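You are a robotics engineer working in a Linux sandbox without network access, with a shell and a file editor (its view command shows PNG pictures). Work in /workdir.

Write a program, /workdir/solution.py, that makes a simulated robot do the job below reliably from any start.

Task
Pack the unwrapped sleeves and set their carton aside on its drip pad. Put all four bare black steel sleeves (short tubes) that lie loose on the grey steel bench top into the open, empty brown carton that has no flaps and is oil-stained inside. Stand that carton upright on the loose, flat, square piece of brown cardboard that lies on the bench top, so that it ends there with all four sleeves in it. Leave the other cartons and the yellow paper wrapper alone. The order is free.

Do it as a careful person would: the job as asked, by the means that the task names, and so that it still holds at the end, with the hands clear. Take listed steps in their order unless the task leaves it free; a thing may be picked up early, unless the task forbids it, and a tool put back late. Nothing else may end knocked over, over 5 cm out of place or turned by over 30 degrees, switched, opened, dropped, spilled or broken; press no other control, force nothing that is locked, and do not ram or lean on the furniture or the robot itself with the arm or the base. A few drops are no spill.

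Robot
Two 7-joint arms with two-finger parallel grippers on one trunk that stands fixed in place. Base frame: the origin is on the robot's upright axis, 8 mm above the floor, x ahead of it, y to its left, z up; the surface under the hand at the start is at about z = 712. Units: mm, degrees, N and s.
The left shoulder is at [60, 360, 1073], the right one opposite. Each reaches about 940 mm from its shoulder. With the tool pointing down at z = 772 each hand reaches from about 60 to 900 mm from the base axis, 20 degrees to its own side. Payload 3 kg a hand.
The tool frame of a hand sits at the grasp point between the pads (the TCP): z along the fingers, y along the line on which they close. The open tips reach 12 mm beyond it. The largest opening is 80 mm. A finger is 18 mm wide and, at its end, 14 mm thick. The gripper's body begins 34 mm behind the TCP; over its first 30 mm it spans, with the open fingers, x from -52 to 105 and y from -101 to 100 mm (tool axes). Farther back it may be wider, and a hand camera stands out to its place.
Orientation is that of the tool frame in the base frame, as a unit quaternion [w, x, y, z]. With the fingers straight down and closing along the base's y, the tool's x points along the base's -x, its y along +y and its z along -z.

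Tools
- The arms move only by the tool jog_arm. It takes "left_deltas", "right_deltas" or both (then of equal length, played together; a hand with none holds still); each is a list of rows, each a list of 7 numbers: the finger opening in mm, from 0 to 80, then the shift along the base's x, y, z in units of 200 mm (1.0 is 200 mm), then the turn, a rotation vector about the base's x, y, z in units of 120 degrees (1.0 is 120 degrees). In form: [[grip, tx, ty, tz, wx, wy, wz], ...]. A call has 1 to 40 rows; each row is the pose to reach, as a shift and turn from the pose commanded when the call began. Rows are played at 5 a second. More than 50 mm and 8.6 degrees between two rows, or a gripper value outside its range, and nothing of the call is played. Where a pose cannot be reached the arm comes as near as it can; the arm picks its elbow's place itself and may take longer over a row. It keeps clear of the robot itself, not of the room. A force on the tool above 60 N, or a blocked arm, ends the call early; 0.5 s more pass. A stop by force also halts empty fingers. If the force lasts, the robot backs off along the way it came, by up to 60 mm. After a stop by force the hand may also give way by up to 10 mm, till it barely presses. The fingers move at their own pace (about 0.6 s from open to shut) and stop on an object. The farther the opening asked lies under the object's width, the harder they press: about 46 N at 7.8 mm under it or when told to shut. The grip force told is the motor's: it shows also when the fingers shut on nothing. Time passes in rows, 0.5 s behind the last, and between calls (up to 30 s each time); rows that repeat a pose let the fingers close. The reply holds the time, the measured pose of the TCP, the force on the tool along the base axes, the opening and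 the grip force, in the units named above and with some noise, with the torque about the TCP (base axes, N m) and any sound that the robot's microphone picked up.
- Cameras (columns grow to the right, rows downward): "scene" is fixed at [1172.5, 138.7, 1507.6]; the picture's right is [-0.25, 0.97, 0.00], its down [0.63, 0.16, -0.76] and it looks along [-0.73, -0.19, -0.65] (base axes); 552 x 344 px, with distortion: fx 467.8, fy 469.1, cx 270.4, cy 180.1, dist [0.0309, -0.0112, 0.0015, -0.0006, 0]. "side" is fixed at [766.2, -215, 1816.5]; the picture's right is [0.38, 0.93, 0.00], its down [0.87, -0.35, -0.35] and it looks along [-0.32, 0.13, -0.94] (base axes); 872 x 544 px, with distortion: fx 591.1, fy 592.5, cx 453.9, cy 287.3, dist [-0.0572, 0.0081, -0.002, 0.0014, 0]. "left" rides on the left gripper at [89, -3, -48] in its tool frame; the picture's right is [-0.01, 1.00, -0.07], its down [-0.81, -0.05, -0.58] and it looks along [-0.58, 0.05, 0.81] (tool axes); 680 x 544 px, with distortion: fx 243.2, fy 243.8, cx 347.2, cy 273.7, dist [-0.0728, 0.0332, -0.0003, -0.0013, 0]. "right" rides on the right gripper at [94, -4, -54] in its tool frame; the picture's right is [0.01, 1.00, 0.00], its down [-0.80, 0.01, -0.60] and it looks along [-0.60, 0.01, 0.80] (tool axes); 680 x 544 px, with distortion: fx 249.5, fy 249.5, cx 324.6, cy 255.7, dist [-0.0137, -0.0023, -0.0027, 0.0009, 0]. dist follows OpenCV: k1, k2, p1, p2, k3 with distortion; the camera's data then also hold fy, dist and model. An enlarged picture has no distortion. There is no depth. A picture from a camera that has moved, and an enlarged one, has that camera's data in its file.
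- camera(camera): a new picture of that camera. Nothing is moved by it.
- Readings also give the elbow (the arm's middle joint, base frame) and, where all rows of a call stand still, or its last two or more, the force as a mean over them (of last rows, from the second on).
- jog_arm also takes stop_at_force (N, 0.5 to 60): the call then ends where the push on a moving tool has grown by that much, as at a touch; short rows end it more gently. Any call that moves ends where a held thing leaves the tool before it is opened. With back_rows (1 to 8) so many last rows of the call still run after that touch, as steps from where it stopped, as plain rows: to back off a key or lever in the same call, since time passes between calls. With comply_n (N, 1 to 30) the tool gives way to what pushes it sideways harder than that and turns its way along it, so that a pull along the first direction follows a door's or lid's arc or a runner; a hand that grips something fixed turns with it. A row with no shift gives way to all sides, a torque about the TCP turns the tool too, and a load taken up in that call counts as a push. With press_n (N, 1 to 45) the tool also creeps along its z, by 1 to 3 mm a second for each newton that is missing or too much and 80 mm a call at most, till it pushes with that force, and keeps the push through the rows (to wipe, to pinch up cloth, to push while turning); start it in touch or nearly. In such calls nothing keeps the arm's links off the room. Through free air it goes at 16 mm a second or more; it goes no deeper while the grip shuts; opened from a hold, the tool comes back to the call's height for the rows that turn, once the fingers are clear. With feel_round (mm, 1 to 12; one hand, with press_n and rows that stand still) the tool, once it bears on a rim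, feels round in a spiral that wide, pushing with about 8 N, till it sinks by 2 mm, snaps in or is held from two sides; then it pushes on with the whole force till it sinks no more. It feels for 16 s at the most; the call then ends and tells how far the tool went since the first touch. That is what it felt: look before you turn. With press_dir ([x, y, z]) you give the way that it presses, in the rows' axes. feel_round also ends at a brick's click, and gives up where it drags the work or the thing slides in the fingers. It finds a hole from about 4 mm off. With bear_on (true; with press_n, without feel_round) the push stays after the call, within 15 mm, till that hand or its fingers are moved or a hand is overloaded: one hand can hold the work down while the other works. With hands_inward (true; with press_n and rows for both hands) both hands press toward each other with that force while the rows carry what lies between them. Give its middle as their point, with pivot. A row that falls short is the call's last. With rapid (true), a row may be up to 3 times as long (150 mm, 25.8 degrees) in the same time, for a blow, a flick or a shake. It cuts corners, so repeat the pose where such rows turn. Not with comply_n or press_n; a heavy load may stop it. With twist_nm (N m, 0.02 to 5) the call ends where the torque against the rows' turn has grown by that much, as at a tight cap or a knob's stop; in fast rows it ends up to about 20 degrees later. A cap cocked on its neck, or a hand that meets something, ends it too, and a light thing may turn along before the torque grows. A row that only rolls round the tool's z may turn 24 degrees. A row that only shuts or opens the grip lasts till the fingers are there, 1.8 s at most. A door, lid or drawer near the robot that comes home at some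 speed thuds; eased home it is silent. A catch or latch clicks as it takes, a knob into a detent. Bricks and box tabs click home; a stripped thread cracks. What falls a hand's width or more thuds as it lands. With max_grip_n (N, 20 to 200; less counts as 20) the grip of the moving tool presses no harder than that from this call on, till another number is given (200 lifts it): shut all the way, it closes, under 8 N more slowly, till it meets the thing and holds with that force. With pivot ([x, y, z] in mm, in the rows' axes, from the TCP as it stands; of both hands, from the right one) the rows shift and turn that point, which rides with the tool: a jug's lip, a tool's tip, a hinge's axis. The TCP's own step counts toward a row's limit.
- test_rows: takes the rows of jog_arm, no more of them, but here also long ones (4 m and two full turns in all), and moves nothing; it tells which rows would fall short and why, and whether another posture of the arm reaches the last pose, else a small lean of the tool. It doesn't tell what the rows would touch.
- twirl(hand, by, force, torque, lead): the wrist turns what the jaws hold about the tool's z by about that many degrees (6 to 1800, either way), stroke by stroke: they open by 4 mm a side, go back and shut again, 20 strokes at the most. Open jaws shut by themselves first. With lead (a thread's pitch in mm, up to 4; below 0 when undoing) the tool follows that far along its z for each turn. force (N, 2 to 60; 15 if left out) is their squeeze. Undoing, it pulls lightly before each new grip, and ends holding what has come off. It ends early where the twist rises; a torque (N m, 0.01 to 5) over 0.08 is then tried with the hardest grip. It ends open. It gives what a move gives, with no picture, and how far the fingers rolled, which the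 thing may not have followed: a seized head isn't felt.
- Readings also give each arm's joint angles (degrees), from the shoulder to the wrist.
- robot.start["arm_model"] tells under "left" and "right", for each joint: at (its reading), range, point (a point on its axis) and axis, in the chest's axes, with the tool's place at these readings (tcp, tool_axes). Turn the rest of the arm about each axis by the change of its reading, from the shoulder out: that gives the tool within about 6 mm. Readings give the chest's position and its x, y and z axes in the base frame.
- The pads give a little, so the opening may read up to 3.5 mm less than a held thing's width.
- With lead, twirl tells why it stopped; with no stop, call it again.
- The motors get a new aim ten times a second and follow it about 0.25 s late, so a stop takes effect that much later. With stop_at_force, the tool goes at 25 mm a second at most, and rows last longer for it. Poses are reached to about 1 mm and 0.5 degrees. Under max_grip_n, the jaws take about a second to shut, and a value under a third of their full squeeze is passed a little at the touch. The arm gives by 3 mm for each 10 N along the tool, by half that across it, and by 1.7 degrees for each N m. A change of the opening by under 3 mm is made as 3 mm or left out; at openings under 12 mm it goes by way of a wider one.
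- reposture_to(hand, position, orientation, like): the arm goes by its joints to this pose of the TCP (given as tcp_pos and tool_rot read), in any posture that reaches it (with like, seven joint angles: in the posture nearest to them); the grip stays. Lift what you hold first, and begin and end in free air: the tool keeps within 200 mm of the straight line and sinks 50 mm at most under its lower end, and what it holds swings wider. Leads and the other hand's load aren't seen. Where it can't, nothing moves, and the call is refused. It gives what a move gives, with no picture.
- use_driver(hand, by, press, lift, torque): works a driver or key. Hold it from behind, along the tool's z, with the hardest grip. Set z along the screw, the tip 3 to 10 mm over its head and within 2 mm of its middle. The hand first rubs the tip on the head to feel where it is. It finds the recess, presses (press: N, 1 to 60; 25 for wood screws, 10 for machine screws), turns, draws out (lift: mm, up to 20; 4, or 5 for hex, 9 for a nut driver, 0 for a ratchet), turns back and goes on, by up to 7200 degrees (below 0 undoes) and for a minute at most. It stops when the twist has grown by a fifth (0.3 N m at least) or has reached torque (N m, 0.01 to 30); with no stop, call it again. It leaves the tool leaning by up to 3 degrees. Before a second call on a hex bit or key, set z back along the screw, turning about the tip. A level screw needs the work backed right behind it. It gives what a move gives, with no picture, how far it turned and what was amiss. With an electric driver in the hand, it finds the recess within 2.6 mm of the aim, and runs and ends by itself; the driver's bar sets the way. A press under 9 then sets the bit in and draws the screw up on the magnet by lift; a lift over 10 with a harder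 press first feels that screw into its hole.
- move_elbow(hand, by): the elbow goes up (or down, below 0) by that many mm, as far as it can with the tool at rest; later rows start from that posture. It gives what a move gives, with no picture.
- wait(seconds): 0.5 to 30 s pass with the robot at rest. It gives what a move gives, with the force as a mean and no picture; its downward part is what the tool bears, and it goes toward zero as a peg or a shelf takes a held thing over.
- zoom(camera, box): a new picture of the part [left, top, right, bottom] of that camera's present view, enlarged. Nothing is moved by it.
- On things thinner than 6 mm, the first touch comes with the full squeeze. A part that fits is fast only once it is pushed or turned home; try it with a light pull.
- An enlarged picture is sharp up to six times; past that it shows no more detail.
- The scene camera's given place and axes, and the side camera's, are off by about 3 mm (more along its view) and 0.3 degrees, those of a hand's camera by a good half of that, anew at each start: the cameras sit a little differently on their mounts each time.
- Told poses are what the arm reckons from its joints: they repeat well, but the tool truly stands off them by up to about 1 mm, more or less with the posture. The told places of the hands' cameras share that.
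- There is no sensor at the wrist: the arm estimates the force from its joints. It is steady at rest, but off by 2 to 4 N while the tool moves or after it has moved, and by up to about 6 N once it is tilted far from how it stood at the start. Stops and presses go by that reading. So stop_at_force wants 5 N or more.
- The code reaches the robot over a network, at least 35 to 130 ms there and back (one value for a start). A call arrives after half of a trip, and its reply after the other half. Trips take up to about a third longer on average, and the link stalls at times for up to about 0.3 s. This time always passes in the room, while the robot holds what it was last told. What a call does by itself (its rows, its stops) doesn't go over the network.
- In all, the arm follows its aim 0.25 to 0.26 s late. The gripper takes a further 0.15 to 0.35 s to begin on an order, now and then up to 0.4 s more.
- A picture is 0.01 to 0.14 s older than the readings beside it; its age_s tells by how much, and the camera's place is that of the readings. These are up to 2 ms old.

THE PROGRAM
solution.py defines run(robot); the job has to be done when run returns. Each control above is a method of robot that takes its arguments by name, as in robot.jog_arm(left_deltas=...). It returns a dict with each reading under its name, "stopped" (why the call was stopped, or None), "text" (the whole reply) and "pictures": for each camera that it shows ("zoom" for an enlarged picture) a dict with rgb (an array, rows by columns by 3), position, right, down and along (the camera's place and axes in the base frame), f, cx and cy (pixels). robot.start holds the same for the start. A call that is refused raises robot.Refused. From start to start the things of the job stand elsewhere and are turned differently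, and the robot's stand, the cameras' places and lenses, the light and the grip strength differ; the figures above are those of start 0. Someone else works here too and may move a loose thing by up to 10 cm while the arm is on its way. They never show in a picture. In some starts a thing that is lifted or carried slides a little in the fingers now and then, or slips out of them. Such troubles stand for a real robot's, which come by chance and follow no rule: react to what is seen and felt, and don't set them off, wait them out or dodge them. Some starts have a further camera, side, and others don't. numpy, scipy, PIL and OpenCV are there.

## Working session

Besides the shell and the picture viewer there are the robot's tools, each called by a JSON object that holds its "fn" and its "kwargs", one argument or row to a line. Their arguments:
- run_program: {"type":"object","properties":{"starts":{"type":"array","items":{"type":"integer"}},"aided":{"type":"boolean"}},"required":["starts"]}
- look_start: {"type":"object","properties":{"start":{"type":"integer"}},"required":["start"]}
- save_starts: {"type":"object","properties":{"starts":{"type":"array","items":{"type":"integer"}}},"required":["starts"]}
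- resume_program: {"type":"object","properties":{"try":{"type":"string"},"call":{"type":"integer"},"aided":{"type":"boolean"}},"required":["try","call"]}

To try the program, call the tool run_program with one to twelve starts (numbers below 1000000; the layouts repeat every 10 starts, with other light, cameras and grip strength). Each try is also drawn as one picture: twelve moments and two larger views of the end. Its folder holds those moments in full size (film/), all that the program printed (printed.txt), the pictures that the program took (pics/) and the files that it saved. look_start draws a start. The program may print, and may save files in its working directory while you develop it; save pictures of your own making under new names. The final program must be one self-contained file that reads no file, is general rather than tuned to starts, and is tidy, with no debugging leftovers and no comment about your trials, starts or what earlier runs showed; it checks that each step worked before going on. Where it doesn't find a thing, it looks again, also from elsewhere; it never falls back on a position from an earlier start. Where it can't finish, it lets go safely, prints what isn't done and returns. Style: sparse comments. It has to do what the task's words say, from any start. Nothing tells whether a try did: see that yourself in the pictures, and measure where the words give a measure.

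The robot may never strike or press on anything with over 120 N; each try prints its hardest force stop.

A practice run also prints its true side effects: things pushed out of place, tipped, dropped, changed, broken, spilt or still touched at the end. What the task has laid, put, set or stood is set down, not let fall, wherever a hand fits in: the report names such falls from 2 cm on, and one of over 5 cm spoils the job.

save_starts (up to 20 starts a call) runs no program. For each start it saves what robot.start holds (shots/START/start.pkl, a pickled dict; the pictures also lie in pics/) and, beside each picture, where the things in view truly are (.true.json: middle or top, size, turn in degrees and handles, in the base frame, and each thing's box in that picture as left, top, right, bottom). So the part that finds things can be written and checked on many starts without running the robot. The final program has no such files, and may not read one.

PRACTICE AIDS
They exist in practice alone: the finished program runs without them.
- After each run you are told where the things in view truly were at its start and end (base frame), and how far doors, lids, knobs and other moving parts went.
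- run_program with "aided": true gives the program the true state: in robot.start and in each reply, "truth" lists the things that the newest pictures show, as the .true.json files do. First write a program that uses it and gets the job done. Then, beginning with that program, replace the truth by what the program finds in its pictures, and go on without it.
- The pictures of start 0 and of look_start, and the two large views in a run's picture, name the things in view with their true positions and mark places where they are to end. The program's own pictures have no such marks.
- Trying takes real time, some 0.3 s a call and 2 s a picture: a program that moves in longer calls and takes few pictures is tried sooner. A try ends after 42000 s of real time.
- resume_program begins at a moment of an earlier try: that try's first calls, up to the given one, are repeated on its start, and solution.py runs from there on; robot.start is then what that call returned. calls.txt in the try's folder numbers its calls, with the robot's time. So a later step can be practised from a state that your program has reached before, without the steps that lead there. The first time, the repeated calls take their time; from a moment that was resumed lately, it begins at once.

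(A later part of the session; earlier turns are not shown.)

```bash
cd /workdir && sed -n 960,1360p solution.py
```

```text
                self.packed = find_packed(view, self.carton)
                return

    @property
    def seated(self):
        slack = 24 if self.packed else 12
        return (apart(self.carton.xy, self.pad.xy) < slack
                and abs(wrap(self.carton.yaw - self.pad.yaw, 180)) < slack / 2)

    # ---- the carton

    def plan_carry(self, goal):
        arm, carton, plans = self.packer, self.carton, []
        for cost, stops in carton_routes(carton, goal, self.space):
            for wall, hand_turn in itertools.product((0, 90, 180, 270), (90, -90)):
                start = pinch_pose(carton, wall, hand_turn)
                hand_turn += arm.unwound(start).yaw - start.yaw
                poses = [pinch_pose(box, wall, hand_turn) for box in carton_way(carton, stops)]
                if all(arm.reaches(pose) and pose.pos[0] > AREA[0] + 60 for pose in poses):
                    free = min(self.space.clearance(pose.place(BODY)).min() for pose in poses[::2])
                    plans.append((cost + 40 * max(25 - free, 0) + 120 * (wall % 180 > 0),
                                  stops, wall, hand_turn, poses))
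        for _, stops, wall, hand_turn, poses in sorted(plans, key=lambda plan: plan[0]):
            if arm.can_follow(poses[0].level(self.travel_height), *poses[::4], poses[-1]):
                return stops, wall, hand_turn
        raise Trouble("the carton cannot be carried to its place")

    def carton_shifted(self):
        """Whether the fixed camera shows the carton displaced; unheeded once after a false alarm."""
        if self.false_alarm:
            return False
        carton, view = self.carton, self.packer.look("scene")
        shifts = sorted(grid(-90, 90, -90, 90, 30).reshape(-1, 2), key=np.linalg.norm)
        fits = (fit_box([view], replace(carton, xy=carton.xy + shift), PLACE_ONLY) for shift in shifts)
        return apart(next(filter(None, fits), carton).xy, carton.xy) > 22

    def move_carton(self, goal, surface):
        """Pinches a wall and stands the carton at the goal; the result is inspected."""
        arm, before = self.packer, self.carton
        stops, wall, hand_turn = self.plan_carry(goal)
        arm.grip = 50.0
        self.go(arm, pinch_pose(before, wall, hand_turn).raised(135))
        if not self.refit_carton([arm.look()], before) or apart(before.xy, self.carton.xy) > 12:
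            return self.inspect()
        stops[0, :2] = self.carton.xy
        stops[3:, 2] += before.yaw - self.carton.yaw
        way = carton_way(self.carton, stops)
        poses = [pinch_pose(box, wall, hand_turn) for box in way]
        arm.grip = 30.0
        shifted = not arm.move(poses[0].raised(50)) or self.carton_shifted()
        if not shifted and arm.move(poses[0], speed=15, feel=8):
            arm.set_grip(0.0, 55 if self.packed else 30)
            shifted = self.carton_shifted()
            if arm.holds_wall and not shifted:
                self.carry_carton(way, poses, surface)
            arm.set_grip(30.0)
        arm.move(arm.pose.raised(60), speed=80)
        self.inspect()
        self.false_alarm = shifted and apart(self.carton.xy, way[0].xy) < 12

    def carry_carton(self, way, poses, surface):
        arm, foot = self.packer, self.carton.foot
        hurdles = [s.size[2] for s in self.wanted if any(box.outside(s.outline()).min() < 20 for box in way)]
        # High enough to clear the pad even if the wall slides down to the fingertips.
        lift = self.bench + max(PINCH + TIP + 2 * PAD_SIZE[2], max(hurdles, default=0) + 20) - foot
        # A loaded carton sags on its far side, so the hand leans against that.
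        lean = len(self.packed) * np.sign(heading(poses[0].yaw + 90) @ (way[0].xy - poses[0].pos[:2]))
        lifted = [replace(pose.raised(lift), roll=lean) for pose in poses]
        arrived = arm.move(lifted[0], speed=50) and arm.holds_wall and arm.move(*lifted, speed=125)
        surface = surface if arrived else self.bench
        if arm.holds_wall:
            arm.touch_down(poses[0].pos[2] - foot + surface)
        nearest = np.argmin([apart(p.pos, arm.pose.pos) + abs(p.yaw - arm.pose.yaw) for p in poses])
        self.carton = replace(way[nearest], foot=surface)

    # ---- the sleeves: seeing and planning

    def sighted(self, view, sleeve, radius):
        """The lying sleeve as this picture shows it, if it is within radius of where it was."""
        others = [s for s in self.wanted if s is not sleeve]
        found = find_lying([view], self.bench, around(sleeve.xy, radius + 80), 1.0, 0.38,
                           apparent_size(sleeve, view.eye))
        found = [s for score, s in found
                 if apart(s.xy, sleeve.xy) < (radius if score > 0.47 else min(radius, 25))
                 and self.plausible(s) and all(apart(s.xy, other.xy) > 15 for other in others)]
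        return min(found, key=lambda s: apart(s.xy, sleeve.xy), default=None)

    def examine(self, sleeve, slot):
        """Measures the sleeve from close above; where it is gone, looks for it from higher up."""
        likely = ([g for g in self.grasps(sleeve, [self.packer], [(slot.offset, 0)]) if g.clearance > 0]
                  or self.grasps(sleeve, self.arms, [(0, 0)]))
        arm, yaw = (likely[0].arm, likely[0].pose.yaw) if likely else (self.nearest_arm(sleeve.xy), 0.0)
        height = 250
        for _ in range(4):
            view = self.look_from(arm, sleeve.xy - 0.22 * height * heading(yaw), height, yaw, 8)
            seen = self.sighted(view, sleeve, 140)
            if seen:
                settled = apart(seen.xy, sleeve.xy) < 20 and height < 300
                sleeve.xy, sleeve.yaw, height = seen.xy, seen.yaw, 250
                if settled:
                    self.carve([view])
                    return True
            elif height < 300:
                height = 420
            else:
                break
        return False

    def look_around(self, sleeve, angles, height):
        arm = self.nearest_arm(sleeve.xy)
        views = [self.look_from(arm, sleeve.xy + 170 * heading(a), height, a + 180, 10) for a in angles]
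        self.carve(views)
        return views

    def examine_standing(self, sleeve):
        views = self.look_around(sleeve, (135, 225), 320)
        for _, seen in find_standing(views, self.bench, around(sleeve.xy, 130), 1.0):
            sleeve.xy = seen.xy
            return True
        return False

    def scout(self, sleeve):
        """Looks straight down past the edges of whatever stands close to the sleeve."""
        ring = sleeve.xy + 130 * heading(np.arange(0, 360, 15))
        free = self.space.clearance(at(ring, self.bench + 90))
        if free.min() < 5:
            self.look_around(sleeve, 15 * np.argmin(free) + np.array([-45, 45]), 400)

    def clearance(self, pose, opening, sleeve=None):
        body = pose.place(BODY)
        points = np.vstack([body, pose.place(fingers(opening))])
        others = [4 * distance_to(s, points).min() for s in self.wanted
                  if s is not sleeve and apart(s.xy, pose.pos) < 200]
        return min(self.space.clearance(points).min(), distance_to(self.carton, points).min(),
                   3 * (body[:, 2].min() - self.bench), *others)

    def rated(self, sleeve, arms, choices):
        """Grasps from choices of pose, offset, opening and drawback; the best first."""
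        found = []
        for pose, offset, opening, drawback in choices:
            able = [(arm, arm.unwound(pose)) for arm in arms if arm.reaches(arm.unwound(pose))]
            free = self.clearance(pose, opening, sleeve) if able else 0.0
            for arm, pose in able:
                effort = abs(pose.yaw - arm.pose.yaw) / 200 + abs(arm.stretch(pose) - 450) / 200
                found.append(Grasp(arm, pose, offset, opening, free, min(free, 24) - drawback - effort))
        return sorted(found, key=lambda grasp: -grasp.merit)

    def grasps(self, sleeve, arms, holds, pitches=(0,)):
        """Ways to take a lying sleeve; a hold is an offset and a skew, which the jaws undo as they shut."""
        choices = []
        for flip, (offset, skew), pitch, play in itertools.product((0, 180), holds, pitches, (26, 12)):
            cos, sin = heading(abs(skew))
            opening = (SLEEVE_SIZE[1] + 18 * sin) / cos + play
            yaw = sleeve.yaw + flip
            pose = Pose(at(sleeve.xy - offset * heading(yaw), 0.0), yaw + skew, pitch)
            pose = pose.level(self.bench - pose.place(fingers(opening))[:, 2].min())
            drawback = 0.08 * abs(offset) + 0.08 * abs(pitch) + 0.25 * abs(skew) - 0.1 * play
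            choices.append((pose, offset, opening, drawback))
        return self.rated(sleeve, arms, choices)

    def feasible(self, grasps, least):
        for grasp in [g for g in grasps if g.clearance > least][:12]:
            if grasp.arm.can_follow(grasp.pose.level(self.travel_height), grasp.pose):
                return grasp
        return None

    def plan_grasp(self, sleeve, slot):
        """A grasp that suits the slot, or else one that serves to lay the sleeve out in the open."""
        if sleeve.standing:
            poses = [Pose(at(sleeve.xy, sleeve.top - 20), yaw, -32) for yaw in range(0, 360, 15)]
            grasp = self.feasible(self.rated(sleeve, self.arms, [(p, -20, 60, 0) for p in poses]), 4)
            return grasp and replace(grasp, tip_over=74)
        grasp = self.feasible(self.grasps(sleeve, [self.packer], [(slot.offset, 0)]), 18)
        if grasp:
            return replace(grasp, suits=True)
        grasp = self.feasible(self.grasps(sleeve, self.arms, [(0, 0), (12, 0), (-12, 0)]), 22)
        if grasp:
            return grasp
        self.scout(sleeve)
        holds = {(a * offset, b * skew) for a in (1, 0, -1) for b in (1, -1)
                 for offset, skew in ((25, 0), (16, 16), (6, 30))}
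        return self.feasible(self.grasps(sleeve, self.arms, sorted(holds), (0, -12, 20, 34, 46)), 3)

    # ---- the sleeves: handling

    def rake(self, sleeve):
        """Rolls the sleeve away from what hems it in, with the tips of the leaning fingers."""
        choices = []
        for turn, pitch in itertools.product((90, -90), (0, -15, -30)):
            yaw = sleeve.yaw + turn
            edge = at(sleeve.xy + 17 * heading(yaw), self.bench + 8 - pitch / 5)
            pose = Pose(edge - tool_axes(yaw, pitch) @ (9, 0, TIP), yaw, pitch)
            if (apart(pose.advanced(-RAKE).pos, self.middle) < apart(pose.pos, self.middle) + 20
                    and self.clearance(pose.advanced(-RAKE), 20, sleeve) > 10):
                choices.append((pose, 0, 20, -0.1 * pitch))
        push = self.feasible(self.rated(sleeve, self.arms, choices), -4)
        if push is None:
            return False
        arm, pose = push.arm, push.pose
        arm.grip = push.opening
        pushed = (self.go(arm, pose.level(self.travel_height)) and arm.move(pose, feel=8)
                  and arm.move(pose.advanced(-RAKE), feel=12))
        arm.move(arm.pose.advanced(3 * pushed), arm.pose.level(self.travel_height), speed=100)
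        return pushed

    def make_room(self, sleeve):
        """Takes the carton away from the sleeve, or the sleeve away from other things."""
        if self.carton.outside(sleeve.xy) > ELBOW_ROOM:
            return not sleeve.standing and self.rake(sleeve)
        keep_off = [(s, -ELBOW_ROOM if s is sleeve else -10) for s in self.wanted] + [(self.pad, 15)]
        self.move_carton(replace(self.carton, xy=self.open_place([self.packer], keep_off)), self.bench)
        self.look_inside()
        return True

    def pick(self, sleeve, grasp):
        arm, pose = grasp.arm, grasp.pose
        arm.grip = max(grasp.opening, 60.0)
        ready = (self.go(arm, pose.level(self.travel_height))
                 and arm.move(pose.raised(75), speed=120, feel=10 if grasp.clearance < 25 else None))
        if ready and sleeve.standing:
            ready = arm.move(pose, feel=8)
        elif ready:
            seen = self.sighted(arm.look(), sleeve, 12)
            ready = seen and abs(wrap(seen.yaw - sleeve.yaw, 180)) < 14 and self.straddle(grasp)
        if ready:
            arm.set_grip(0.0)
            if arm.holds_sleeve:
                self.loose.remove(sleeve)
                self.grasp = grasp
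                return True
            arm.set_grip(grasp.opening)
        arm.move(arm.pose.level(max(self.travel_height, arm.pose.pos[2])))
        return False

    def straddle(self, grasp):
        """Brings the open fingers down to the bench; False if they land on something else."""
        arm = grasp.arm
        arm.grip = grasp.opening
        high = arm.touch_down(grasp.pose.pos[2])
        if not -12 < high < (7 if self.bench_felt else 10):
            return False
        if not self.bench_felt and not grasp.pose.pitch and self.pad.outside(arm.pose.pos) > 50:
            self.correct_bench(high + 1)
        return arm.move(arm.pose.raised(1.5))

    def carry(self, arm, goal):
        """Takes the held sleeve to the goal, low over the bench wherever the way is free."""
        way = [pose.level(self.bench + 70) for pose in [arm.pose] + arm.path([goal], 30, 7.5)]
        blocked = [self.clearance(pose, 24) < 30 or self.carton.outside(pose.pos) < 150 for pose in way]
        blocked = np.flatnonzero(ndimage.binary_dilation(blocked))
        if len(blocked):
            first, last = blocked[[0, -1]]
            way = [way[0], way[first], *(way[i].level(self.travel_height) for i in (first, last)),
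                   *way[last:-1][:1]]
        else:
            way = way[:1]
        return arm.move(*way, goal, speed=150) and arm.holds_sleeve

    def lost(self):
        """The sleeve has left the fingers: it is looked for below them."""
        arm = self.grasp.arm
        self.loose.insert(0, sleeve_at(arm.pose, self.grasp.offset, self.bench))
        arm.move(arm.pose.level(max(self.travel_height, arm.pose.pos[2])), speed=100)
        arm.set_grip(80.0)
        if self.carton.outside(arm.pose.pos) < 80:
            count = len(self.packed)
            self.look_inside()
            if len(self.packed) > count:
                self.loose.pop(0)

    def lay_out(self):
        """Lays the held sleeve down in the open, where either hand can take it any way round."""
        grasp, arm = self.grasp, self.grasp.arm
        keep_off = [(self.carton, 0), (self.pad, 30)] + [(s, 90) for s in self.wanted]
        spot = self.open_place(self.arms, keep_off)
        pitch = grasp.pose.pitch + grasp.tip_over
        z = self.bench - Pose(np.zeros(3), 0, pitch).place(fingers(24))[:, 2].min()
        poses = [arm.unwound(Pose(at(spot - grasp.offset * heading(yaw), z), yaw, pitch))
                 for yaw in arm.pose.yaw + np.arange(0, 360, 15)]
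        poses.sort(key=lambda p: abs(p.yaw - arm.pose.yaw) + 1.2 * abs(p.yaw - arm.middle_yaw(p.pos))
                   - 20 * min(self.clearance(p, 40), 25))
        above = arm.pose.level(self.travel_height)
        pose = next((p for p in poses if arm.reaches(p)
                     and arm.can_follow(above, p.level(self.travel_height), p)), grasp.pose)
        if self.carry(arm, pose.level(self.bench + 70)):
            arm.touch_down(pose.pos[2])
        elif arm.holds_sleeve:
            arm.touch_down(z)
        if not arm.holds_sleeve:
            return self.lost()
        arm.set_grip(40.0)
        self.loose.insert(0, sleeve_at(arm.pose, grasp.offset, self.bench))
        arm.move(arm.pose.raised(40), speed=80)

    def aim(self, slot):
        """From above the carton, sees how the sleeve is held and chooses its place."""
        arm, before = self.packer, self.carton
        view = arm.look()
        offset = find_held(view, arm.pose)
        if offset is not None:
            self.grasp.offset = offset
        if not self.refit_carton([self.past_held(view)], before):
            self.find_carton()
        if apart(before.xy, self.carton.xy) > 6 or slot is None:
            self.look_inside()
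        return choose_slot(arm, self.carton, self.packed, self.grasp.offset)

    def pack(self, slot):
        """Lowers the held sleeve to the carton's floor; False if it is still in the hand."""
        arm = self.packer
        self.inspected = False
        self.carry(arm, slot.entry.raised(100))
        for attempt in range(3):
            slot = arm.holds_sleeve and self.aim(None if attempt else slot)
            if not slot:
                break
            floor = self.carton.foot + FLOOR
            inside = slot.entry.level(floor + 52)
            done = (self.go(arm, slot.entry.raised(90), 150) and arm.move(inside, feel=8)
                    and arm.move(slot.pose.level(floor + 48), feel=8)
                    and arm.touch_down(floor + TIP + 1.5) < (32 if attempt else 14) and arm.holds_sleeve)
            if done:
                arm.set_grip(30.0)
            if arm.pose.pos[2] < inside.pos[2]:
                arm.move(arm.pose.level(inside.pos[2]), inside, speed=60)
            arm.move(arm.pose.level(self.travel_height), speed=120)
            if done:
                self.look_inside()
                return True
        if arm.holds_sleeve:
            return False
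        self.lost()
        return True

    def fetch(self, sleeve):
        slot = choose_slot(self.packer, self.carton, self.packed)
        if slot is None:
            raise Trouble("the hand does not fit into the carton")
        first_seen = replace(sleeve)
        if self.examine_standing(sleeve) if sleeve.standing else self.examine(sleeve, slot):
            sleeve.tries += 1
            grasp = self.plan_grasp(sleeve, slot)
            if (grasp is None or grasp.merit < 8) and sleeve.tries < 3 and self.make_room(sleeve):
                return
            if grasp and self.pick(sleeve, grasp):
                self.on_bench.append(sleeve.xy)
                if not (grasp.suits and self.pack(slot)):
                    self.lay_out()
                return
            if grasp and sleeve.tries < 4:
                return
        self.loose.remove(sleeve)
        self.dismissed.append(first_seen)

    # ---- the whole

    def work(self):
        self.survey()
        for _ in range(50):
            by_the_pad = [s for s in self.wanted
                          if self.pad.outside(s.xy) < min(ELBOW_ROOM, self.carton.outside(s.xy) - 30)]
            if not self.seated and not by_the_pad:
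                self.move_carton(self.pad, self.pad.top)
                if self.packed:
                    self.look_inside()
            elif self.wanted:
                self.fetch(min(by_the_pad or self.wanted, key=lambda s: apart(s.xy, self.middle)))
            elif len(self.packed) < SLEEVES:
                self.search()
            elif not self.inspected:
                self.inspect()
            else:
                return
        raise Trouble("too many attempts failed")

    def withdraw(self):
        for arm in self.arms:
            if arm.holds_sleeve and self.grasp:
                self.lay_out()
            elif arm.holds_wall:
                arm.touch_down(pinch_pose(replace(self.carton, foot=self.bench), 0, 0).pos[2])
                arm.set_grip(30.0)
        for arm in self.arms:
            self.park(arm)


def run(robot):
    job = Job(robot)
    try:
        job.work()
        print("Done: the carton stands on its pad with all four sleeves in it.")
    except Exception as trouble:
        where = "on" if job.pad and job.seated else "not on"
        print(f"Not done: {trouble}. The carton is {where} its pad "
              f"and holds {len(job.packed)} of {SLEEVES} sleeves.")
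    try:
        job.withdraw()
    except robot.Refused as refusal:
        print(f"The hands could not be withdrawn: {refusal}")
```

{"fn": "run_program", "kwargs": {
  "starts": [110,111,112,113,114,115,116,117,118,119]
}}

```text
start 110: the program ran to its end; ended at 364 s after 161 calls; force stops 0; side effects: none; picture: runs/025_start110/film.png
truly, at the start (base frame, mm): steel sleeve middle [447.0, 319.0, 724.0], turned 2.0 degrees; empty carton middle [558.0, -23.0, 769.0], turned -178.0 degrees; steel sleeve middle [345.0, 112.0, 724.0], turned -6.0 degrees; steel sleeve middle [644.0, 166.0, 724.0], turned -92.0 degrees; steel sleeve middle [542.0, 164.0, 724.0], turned -53.0 degrees; cardboard pad middle [543.0, -351.0, 714.0], turned 178.0 degrees; flapped carton near flap middle [746.0, -25.0, 805.0], turned to 186.0 degrees (shut 0.0, open 186.0); flapped carton right flap middle [894.0, -144.0, 819.0], turned to 178.0 degrees (shut 0.0, open 178.0); crumpled plastic bag middle [902.0, -42.0, 834.0]; flapped carton left flap middle [899.0, 71.0, 840.0], turned to 130.0 degrees (shut 0.0, open 130.0); flapped carton middle [896.0, -29.0, 762.0], turned -91.0 degrees
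truly, at the end (base frame, mm): steel sleeve middle [542.0, -297.0, 734.0], turned 88.0 degrees; empty carton middle [544.0, -349.0, 774.0], turned -93.0 degrees; steel sleeve middle [592.0, -332.0, 734.0], turned 38.0 degrees; steel sleeve middle [558.0, -398.0, 735.0], turned 114.0 degrees; steel sleeve middle [495.0, -335.0, 735.0], turned -43.0 degrees; cardboard pad middle [543.0, -350.0, 714.0], turned 178.0 degrees
truly, parts that move: flapped carton near flap turns from 0 (shut) to 186 (open) degrees: 186 at the start, 186 to 186 on the way, 186 at the end; flapped carton right flap turns from 0 (shut) to 178 (open) degrees: 178 at the start, 178 to 178 on the way, 178 at the end; flapped carton left flap turns from 0 (shut) to 130 (open) degrees: 130 at the start, 130 to 130 on the way, 130 at the end
Done: the carton stands on its pad with all four sleeves in it.

start 111: the program ran to its end; ended at 402 s after 183 calls; force stops 0; side effects: none; picture: runs/025_start111/film.png
truly, at the start (base frame, mm): steel sleeve middle [580.0, 196.0, 739.0], turned 1.0 degrees; empty carton middle [592.0, -12.0, 785.0], turned 112.0 degrees; steel sleeve middle [458.0, 370.0, 739.0], turned -123.0 degrees; steel sleeve middle [726.0, 361.0, 739.0], turned 147.0 degrees; steel sleeve middle [570.0, 431.0, 739.0], turned -175.0 degrees; cardboard pad middle [690.0, -348.0, 730.0], turned 176.0 degrees; flapped carton near flap middle [825.0, 0.0, 821.0], turned to 186.0 degrees (shut 0.0, open 186.0)
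truly, at the end (base frame, mm): steel sleeve middle [642.0, -334.0, 750.0], turned 136.0 degrees; empty carton middle [687.0, -347.0, 790.0], turned 86.0 degrees; steel sleeve middle [737.0, -331.0, 750.0], turned -144.0 degrees; steel sleeve middle [701.0, -396.0, 750.0], turned -69.0 degrees; steel sleeve middle [689.0, -299.0, 750.0], turned -98.0 degrees; cardboard pad middle [690.0, -348.0, 730.0], turned 176.0 degrees
truly, parts that move: flapped carton near flap turns from 0 (shut) to 186 (open) degrees: 186 at the start, 186 to 186 on the way, 186 at the end; flapped carton left flap turns from 0 (shut) to 130 (open) degrees: 130 at the start, 130 to 130 on the way, 130 at the end; flapped carton right flap turns from 0 (shut) to 178 (open) degrees: 178 at the start, 178 to 178 on the way, 178 at the end
Done: the carton stands on its pad with all four sleeves in it.

start 112: the program ran to its end; ended at 390 s after 190 calls; force stops 0; side effects: none; picture: runs/025_start112/film.png
truly, at the start (base frame, mm): steel sleeve middle [571.0, 101.0, 733.0], turned 95.0 degrees; empty carton middle [533.0, -107.0, 779.0], turned -4.0 degrees; steel sleeve middle [657.0, 370.0, 733.0], turned 23.0 degrees; steel sleeve middle [667.0, 142.0, 733.0], turned -172.0 degrees; steel sleeve middle [571.0, 290.0, 733.0], turned -169.0 degrees; cardboard pad middle [482.0, -372.0, 724.0], turned -114.0 degrees; flapped carton near flap middle [801.0, -67.0, 815.0], turned to 186.0 degrees (shut 0.0, open 186.0); flapped carton right flap middle [943.0, -192.0, 828.0], turned to 178.0 degrees (shut 0.0, open 178.0); crumpled plastic bag middle [956.0, -91.0, 843.0]
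truly, at the end (base frame, mm): steel sleeve middle [487.0, -421.0, 744.0], turned -69.0 degrees; empty carton middle [483.0, -371.0, 784.0], turned -25.0 degrees; steel sleeve middle [433.0, -362.0, 744.0], turned 175.0 degrees; steel sleeve middle [530.0, -379.0, 744.0], turned -179.0 degrees; steel sleeve middle [479.0, -323.0, 744.0], turned -70.0 degrees; cardboard pad middle [484.0, -373.0, 724.0], turned -115.0 degrees
truly, parts that move: flapped carton near flap turns from 0 (shut) to 186 (open) degrees: 186 at the start, 186 to 186 on the way, 186 at the end; flapped carton right flap turns from 0 (shut) to 178 (open) degrees: 178 at the start, 178 to 178 on the way, 178 at the end; flapped carton left flap turns from 0 (shut) to 130 (open) degrees: 130 at the start, 130 to 130 on the way, 130 at the end
Done: the carton stands on its pad with all four sleeves in it.

start 113: the program ran to its end; ended at 351 s after 161 calls; force stops 0; side effects: none; picture: runs/025_start113/film.png
truly, at the start (base frame, mm): steel sleeve middle [386.0, 306.0, 732.0], turned -166.0 degrees; empty carton middle [408.0, -39.0, 777.0], turned 93.0 degrees; steel sleeve middle [508.0, 398.0, 732.0], turned 105.0 degrees; steel sleeve middle [550.0, 125.0, 732.0], turned 104.0 degrees; steel sleeve middle [586.0, 325.0, 732.0], turned 131.0 degrees; cardboard pad middle [409.0, -395.0, 722.0], turned 34.0 degrees; flapped carton near flap middle [744.0, -31.0, 814.0], turned to 186.0 degrees (shut 0.0, open 186.0); flapped carton right flap middle [882.0, -161.0, 827.0], turned to 178.0 degrees (shut 0.0, open 178.0); crumpled plastic bag middle [897.0, -60.0, 842.0]
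truly, at the end (base frame, mm): steel sleeve middle [437.0, -441.0, 743.0], turned 149.0 degrees; empty carton middle [410.0, -397.0, 782.0], turned 124.0 degrees; steel sleeve middle [391.0, -348.0, 743.0], turned 125.0 degrees; steel sleeve middle [379.0, -432.0, 743.0], turned -105.0 degrees; steel sleeve middle [442.0, -361.0, 743.0], turned 75.0 degrees; cardboard pad middle [409.0, -397.0, 722.0], turned 34.0 degrees
truly, parts that move: flapped carton near flap turns from 0 (shut) to 186 (open) degrees: 186 at the start, 186 to 186 on the way, 186 at the end; flapped carton right flap turns from 0 (shut) to 178 (open) degrees: 178 at the start, 178 to 178 on the way, 178 at the end; flapped carton left flap turns from 0 (shut) to 130 (open) degrees: 130 at the start, 130 to 130 on the way, 130 at the end
Done: the carton stands on its pad with all four sleeves in it.

start 114: the program ran to its end; ended at 388 s after 176 calls; force stops 0; side effects: none; picture: runs/025_start114/film.png
truly, at the start (base frame, mm): steel sleeve middle [615.0, 131.0, 727.0], turned 135.0 degrees; empty carton middle [427.0, -66.0, 772.0], turned -103.0 degrees; steel sleeve middle [309.0, 278.0, 727.0], turned -94.0 degrees; steel sleeve middle [463.0, 398.0, 727.0], turned -26.0 degrees; steel sleeve middle [526.0, 476.0, 727.0], turned -114.0 degrees; cardboard pad middle [519.0, -369.0, 717.0], turned 97.0 degrees; flapped carton near flap middle [742.0, 26.0, 809.0], turned to 186.0 degrees (shut 0.0, open 186.0); flapped carton right flap middle [896.0, -84.0, 822.0], turned to 178.0 degrees (shut 0.0, open 178.0); crumpled plastic bag middle [898.0, 19.0, 837.0]; flapped carton left flap middle [888.0, 131.0, 844.0], turned to 130.0 degrees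 (shut 0.0, open 130.0); flapped carton middle [892.0, 32.0, 765.0], turned -88.0 degrees
truly, at the end (base frame, mm): steel sleeve middle [492.0, -320.0, 738.0], turned -45.0 degrees; empty carton middle [517.0, -366.0, 777.0], turned -174.0 degrees; steel sleeve middle [469.0, -380.0, 738.0], turned 21.0 degrees; steel sleeve middle [543.0, -410.0, 738.0], turned 136.0 degrees; steel sleeve middle [564.0, -348.0, 738.0], turned -153.0 degrees; cardboard pad middle [517.0, -369.0, 717.0], turned 97.0 degrees
truly, parts that move: flapped carton near flap turns from 0 (shut) to 186 (open) degrees: 186 at the start, 186 to 186 on the way, 186 at the end; flapped carton right flap turns from 0 (shut) to 178 (open) degrees: 178 at the start, 178 to 178 on the way, 178 at the end; flapped carton left flap turns from 0 (shut) to 130 (open) degrees: 130 at the start, 130 to 130 on the way, 130 at the end; lined carton right flap turns from 0 (shut) to 256 (open) degrees: 256 at the start, 256 to 256 on the way, 256 at the end
Done: the carton stands on its pad with all four sleeves in it.

start 115: the program ran to its end; ended at 307 s after 143 calls; force stops 0; side effects: none; picture: runs/025_start115/film.png
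truly, at the start (base frame, mm): steel sleeve middle [399.0, -128.0, 722.0], turned 89.0 degrees; empty carton middle [598.0, -148.0, 768.0], turned -18.0 degrees; steel sleeve middle [540.0, 370.0, 722.0], turned -149.0 degrees; steel sleeve middle [554.0, 241.0, 722.0], turned -84.0 degrees; steel sleeve middle [654.0, 85.0, 722.0], turned 148.0 degrees; cardboard pad middle [583.0, -419.0, 713.0], turned 164.0 degrees; flapped carton near flap middle [789.0, -130.0, 804.0], turned to 186.0 degrees (shut 0.0, open 186.0); flapped carton right flap middle [916.0, -271.0, 817.0], turned to 178.0 degrees (shut 0.0, open 178.0)
truly, at the end (base frame, mm): steel sleeve middle [584.0, -470.0, 734.0], turned -81.0 degrees; empty carton middle [581.0, -417.0, 773.0], turned 74.0 degrees; steel sleeve middle [592.0, -372.0, 734.0], turned 54.0 degrees; steel sleeve middle [633.0, -410.0, 734.0], turned -156.0 degrees; steel sleeve middle [536.0, -394.0, 734.0], turned -56.0 degrees; cardboard pad middle [583.0, -419.0, 713.0], turned 164.0 degrees
truly, parts that move: flapped carton near flap turns from 0 (shut) to 186 (open) degrees: 186 at the start, 186 to 186 on the way, 186 at the end; flapped carton right flap turns from 0 (shut) to 178 (open) degrees: 178 at the start, 178 to 178 on the way, 178 at the end; flapped carton left flap turns from 0 (shut) to 130 (open) degrees: 130 at the start, 130 to 130 on the way, 130 at the end
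Done: the carton stands on its pad with all four sleeves in it.

start 116: the program ran to its end; ended at 391 s after 183 calls; force stops 0; side effects: none; picture: runs/025_start116/film.png
truly, at the start (base frame, mm): steel sleeve middle [404.0, 179.0, 736.0], turned -170.0 degrees; empty carton middle [558.0, -43.0, 781.0], turned -49.0 degrees; steel sleeve middle [701.0, 361.0, 736.0], turned 125.0 degrees; steel sleeve middle [650.0, 240.0, 736.0], turned 145.0 degrees; steel sleeve middle [530.0, 476.0, 736.0], turned -96.0 degrees; cardboard pad middle [598.0, -367.0, 726.0], turned 26.0 degrees; flapped carton near flap middle [801.0, 8.0, 817.0], turned to 186.0 degrees (shut 0.0, open 186.0)
truly, at the end (base frame, mm): steel sleeve middle [600.0, -425.0, 747.0], turned 91.0 degrees; empty carton middle [597.0, -371.0, 786.0], turned -65.0 degrees; steel sleeve middle [543.0, -372.0, 747.0], turned 166.0 degrees; steel sleeve middle [633.0, -342.0, 747.0], turned 67.0 degrees; steel sleeve middle [579.0, -325.0, 746.0], turned 120.0 degrees; cardboard pad middle [598.0, -367.0, 726.0], turned 26.0 degrees
truly, parts that move: flapped carton near flap turns from 0 (shut) to 186 (open) degrees: 186 at the start, 186 to 186 on the way, 186 at the end; flapped carton left flap turns from 0 (shut) to 130 (open) degrees: 130 at the start, 130 to 130 on the way, 130 at the end; flapped carton right flap turns from 0 (shut) to 178 (open) degrees: 178 at the start, 178 to 178 on the way, 178 at the end
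Done: the carton stands on its pad with all four sleeves in it.

start 117: the program ran to its end; ended at 393 s after 183 calls; force stops 0; side effects: none; picture: runs/025_start117/film.png
truly, at the start (base frame, mm): steel sleeve middle [375.0, 369.0, 727.0], turned 97.0 degrees; empty carton middle [512.0, -47.0, 773.0], turned 156.0 degrees; steel sleeve middle [628.0, 287.0, 727.0], turned 21.0 degrees; steel sleeve middle [355.0, 181.0, 727.0], turned -161.0 degrees; steel sleeve middle [639.0, 378.0, 727.0], turned -40.0 degrees; cardboard pad middle [493.0, -372.0, 718.0], turned -31.0 degrees
truly, at the end (base frame, mm): steel sleeve middle [458.0, -336.0, 738.0], turned 109.0 degrees; empty carton middle [489.0, -372.0, 778.0], turned -121.0 degrees; steel sleeve middle [542.0, -379.0, 738.0], turned -171.0 degrees; steel sleeve middle [478.0, -423.0, 738.0], turned 85.0 degrees; steel sleeve middle [512.0, -326.0, 738.0], turned -120.0 degrees; cardboard pad middle [493.0, -372.0, 718.0], turned -31.0 degrees
truly, parts that move: flapped carton near flap turns from 0 (shut) to 186 (open) degrees: 186 at the start, 186 to 186 on the way, 186 at the end; flapped carton left flap turns from 0 (shut) to 130 (open) degrees: 130 at the start, 130 to 130 on the way, 130 at the end; flapped carton right flap turns from 0 (shut) to 178 (open) degrees: 178 at the start, 178 to 178 on the way, 178 at the end
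Done: the carton stands on its pad with all four sleeves in it.

start 118: the program ran to its end; ended at 323 s after 147 calls; force stops 0; side effects: none; picture: runs/025_start118/film.png
truly, at the start (base frame, mm): steel sleeve middle [351.0, -48.0, 725.0], turned -172.0 degrees; empty carton middle [536.0, -99.0, 770.0], turned 5.0 degrees; steel sleeve middle [453.0, 286.0, 725.0], turned -172.0 degrees; steel sleeve middle [664.0, 319.0, 725.0], turned 10.0 degrees; steel sleeve middle [405.0, 118.0, 725.0], turned -142.0 degrees; cardboard pad middle [638.0, -442.0, 715.0], turned -126.0 degrees; flapped carton near flap middle [748.0, -91.0, 806.0], turned to 186.0 degrees (shut 0.0, open 186.0)
truly, at the end (base frame, mm): steel sleeve middle [605.0, -399.0, 736.0], turned 120.0 degrees; empty carton middle [637.0, -442.0, 775.0], turned -36.0 degrees; steel sleeve middle [683.0, -416.0, 736.0], turned -165.0 degrees; steel sleeve middle [674.0, -479.0, 736.0], turned -35.0 degrees; steel sleeve middle [617.0, -489.0, 736.0], turned 95.0 degrees; cardboard pad middle [638.0, -443.0, 715.0], turned -126.0 degrees
truly, parts that move: flapped carton near flap turns from 0 (shut) to 186 (open) degrees: 186 at the start, 186 to 186 on the way, 186 at the end; flapped carton left flap turns from 0 (shut) to 130 (open) degrees: 130 at the start, 130 to 130 on the way, 130 at the end; flapped carton right flap turns from 0 (shut) to 178 (open) degrees: 178 at the start, 178 to 178 on the way, 178 at the end; lined carton right flap turns from 0 (shut) to 256 (open) degrees: 256 at the start, 256 to 256 on the way, 256 at the end
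Done: the carton stands on its pad with all four sleeves in it.

start 119: the program ran to its end; ended at 319 s after 143 calls; force stops 0; side effects: none; picture: runs/025_start119/film.png
truly, at the start (base frame, mm): steel sleeve middle [469.0, 193.0, 741.0], turned 71.0 degrees; empty carton middle [606.0, -186.0, 786.0], turned -5.0 degrees; steel sleeve middle [447.0, 313.0, 741.0], turned 11.0 degrees; steel sleeve middle [693.0, 272.0, 741.0], turned -2.0 degrees; steel sleeve middle [617.0, -4.0, 741.0], turned 138.0 degrees; cardboard pad middle [484.0, -468.0, 731.0], turned -165.0 degrees; flapped carton near flap middle [796.0, -101.0, 822.0], turned to 186.0 degrees (shut 0.0, open 186.0); flapped carton right flap middle [924.0, -241.0, 836.0], turned to 178.0 degrees (shut 0.0, open 178.0)
truly, at the end (base frame, mm): steel sleeve middle [529.0, -445.0, 752.0], turned 54.0 degrees; empty carton middle [486.0, -467.0, 791.0], turned -75.0 degrees; steel sleeve middle [433.0, -459.0, 751.0], turned 155.0 degrees; steel sleeve middle [477.0, -419.0, 751.0], turned -50.0 degrees; steel sleeve middle [480.0, -517.0, 751.0], turned 80.0 degrees; cardboard pad middle [484.0, -468.0, 731.0], turned -165.0 degrees
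truly, parts that move: flapped carton near flap turns from 0 (shut) to 186 (open) degrees: 186 at the start, 186 to 186 on the way, 186 at the end; flapped carton right flap turns from 0 (shut) to 178 (open) degrees: 178 at the start, 178 to 178 on the way, 178 at the end; flapped carton left flap turns from 0 (shut) to 130 (open) degrees: 130 at the start, 130 to 130 on the way, 130 at the end
Done: the carton stands on its pad with all four sleeves in it.
```

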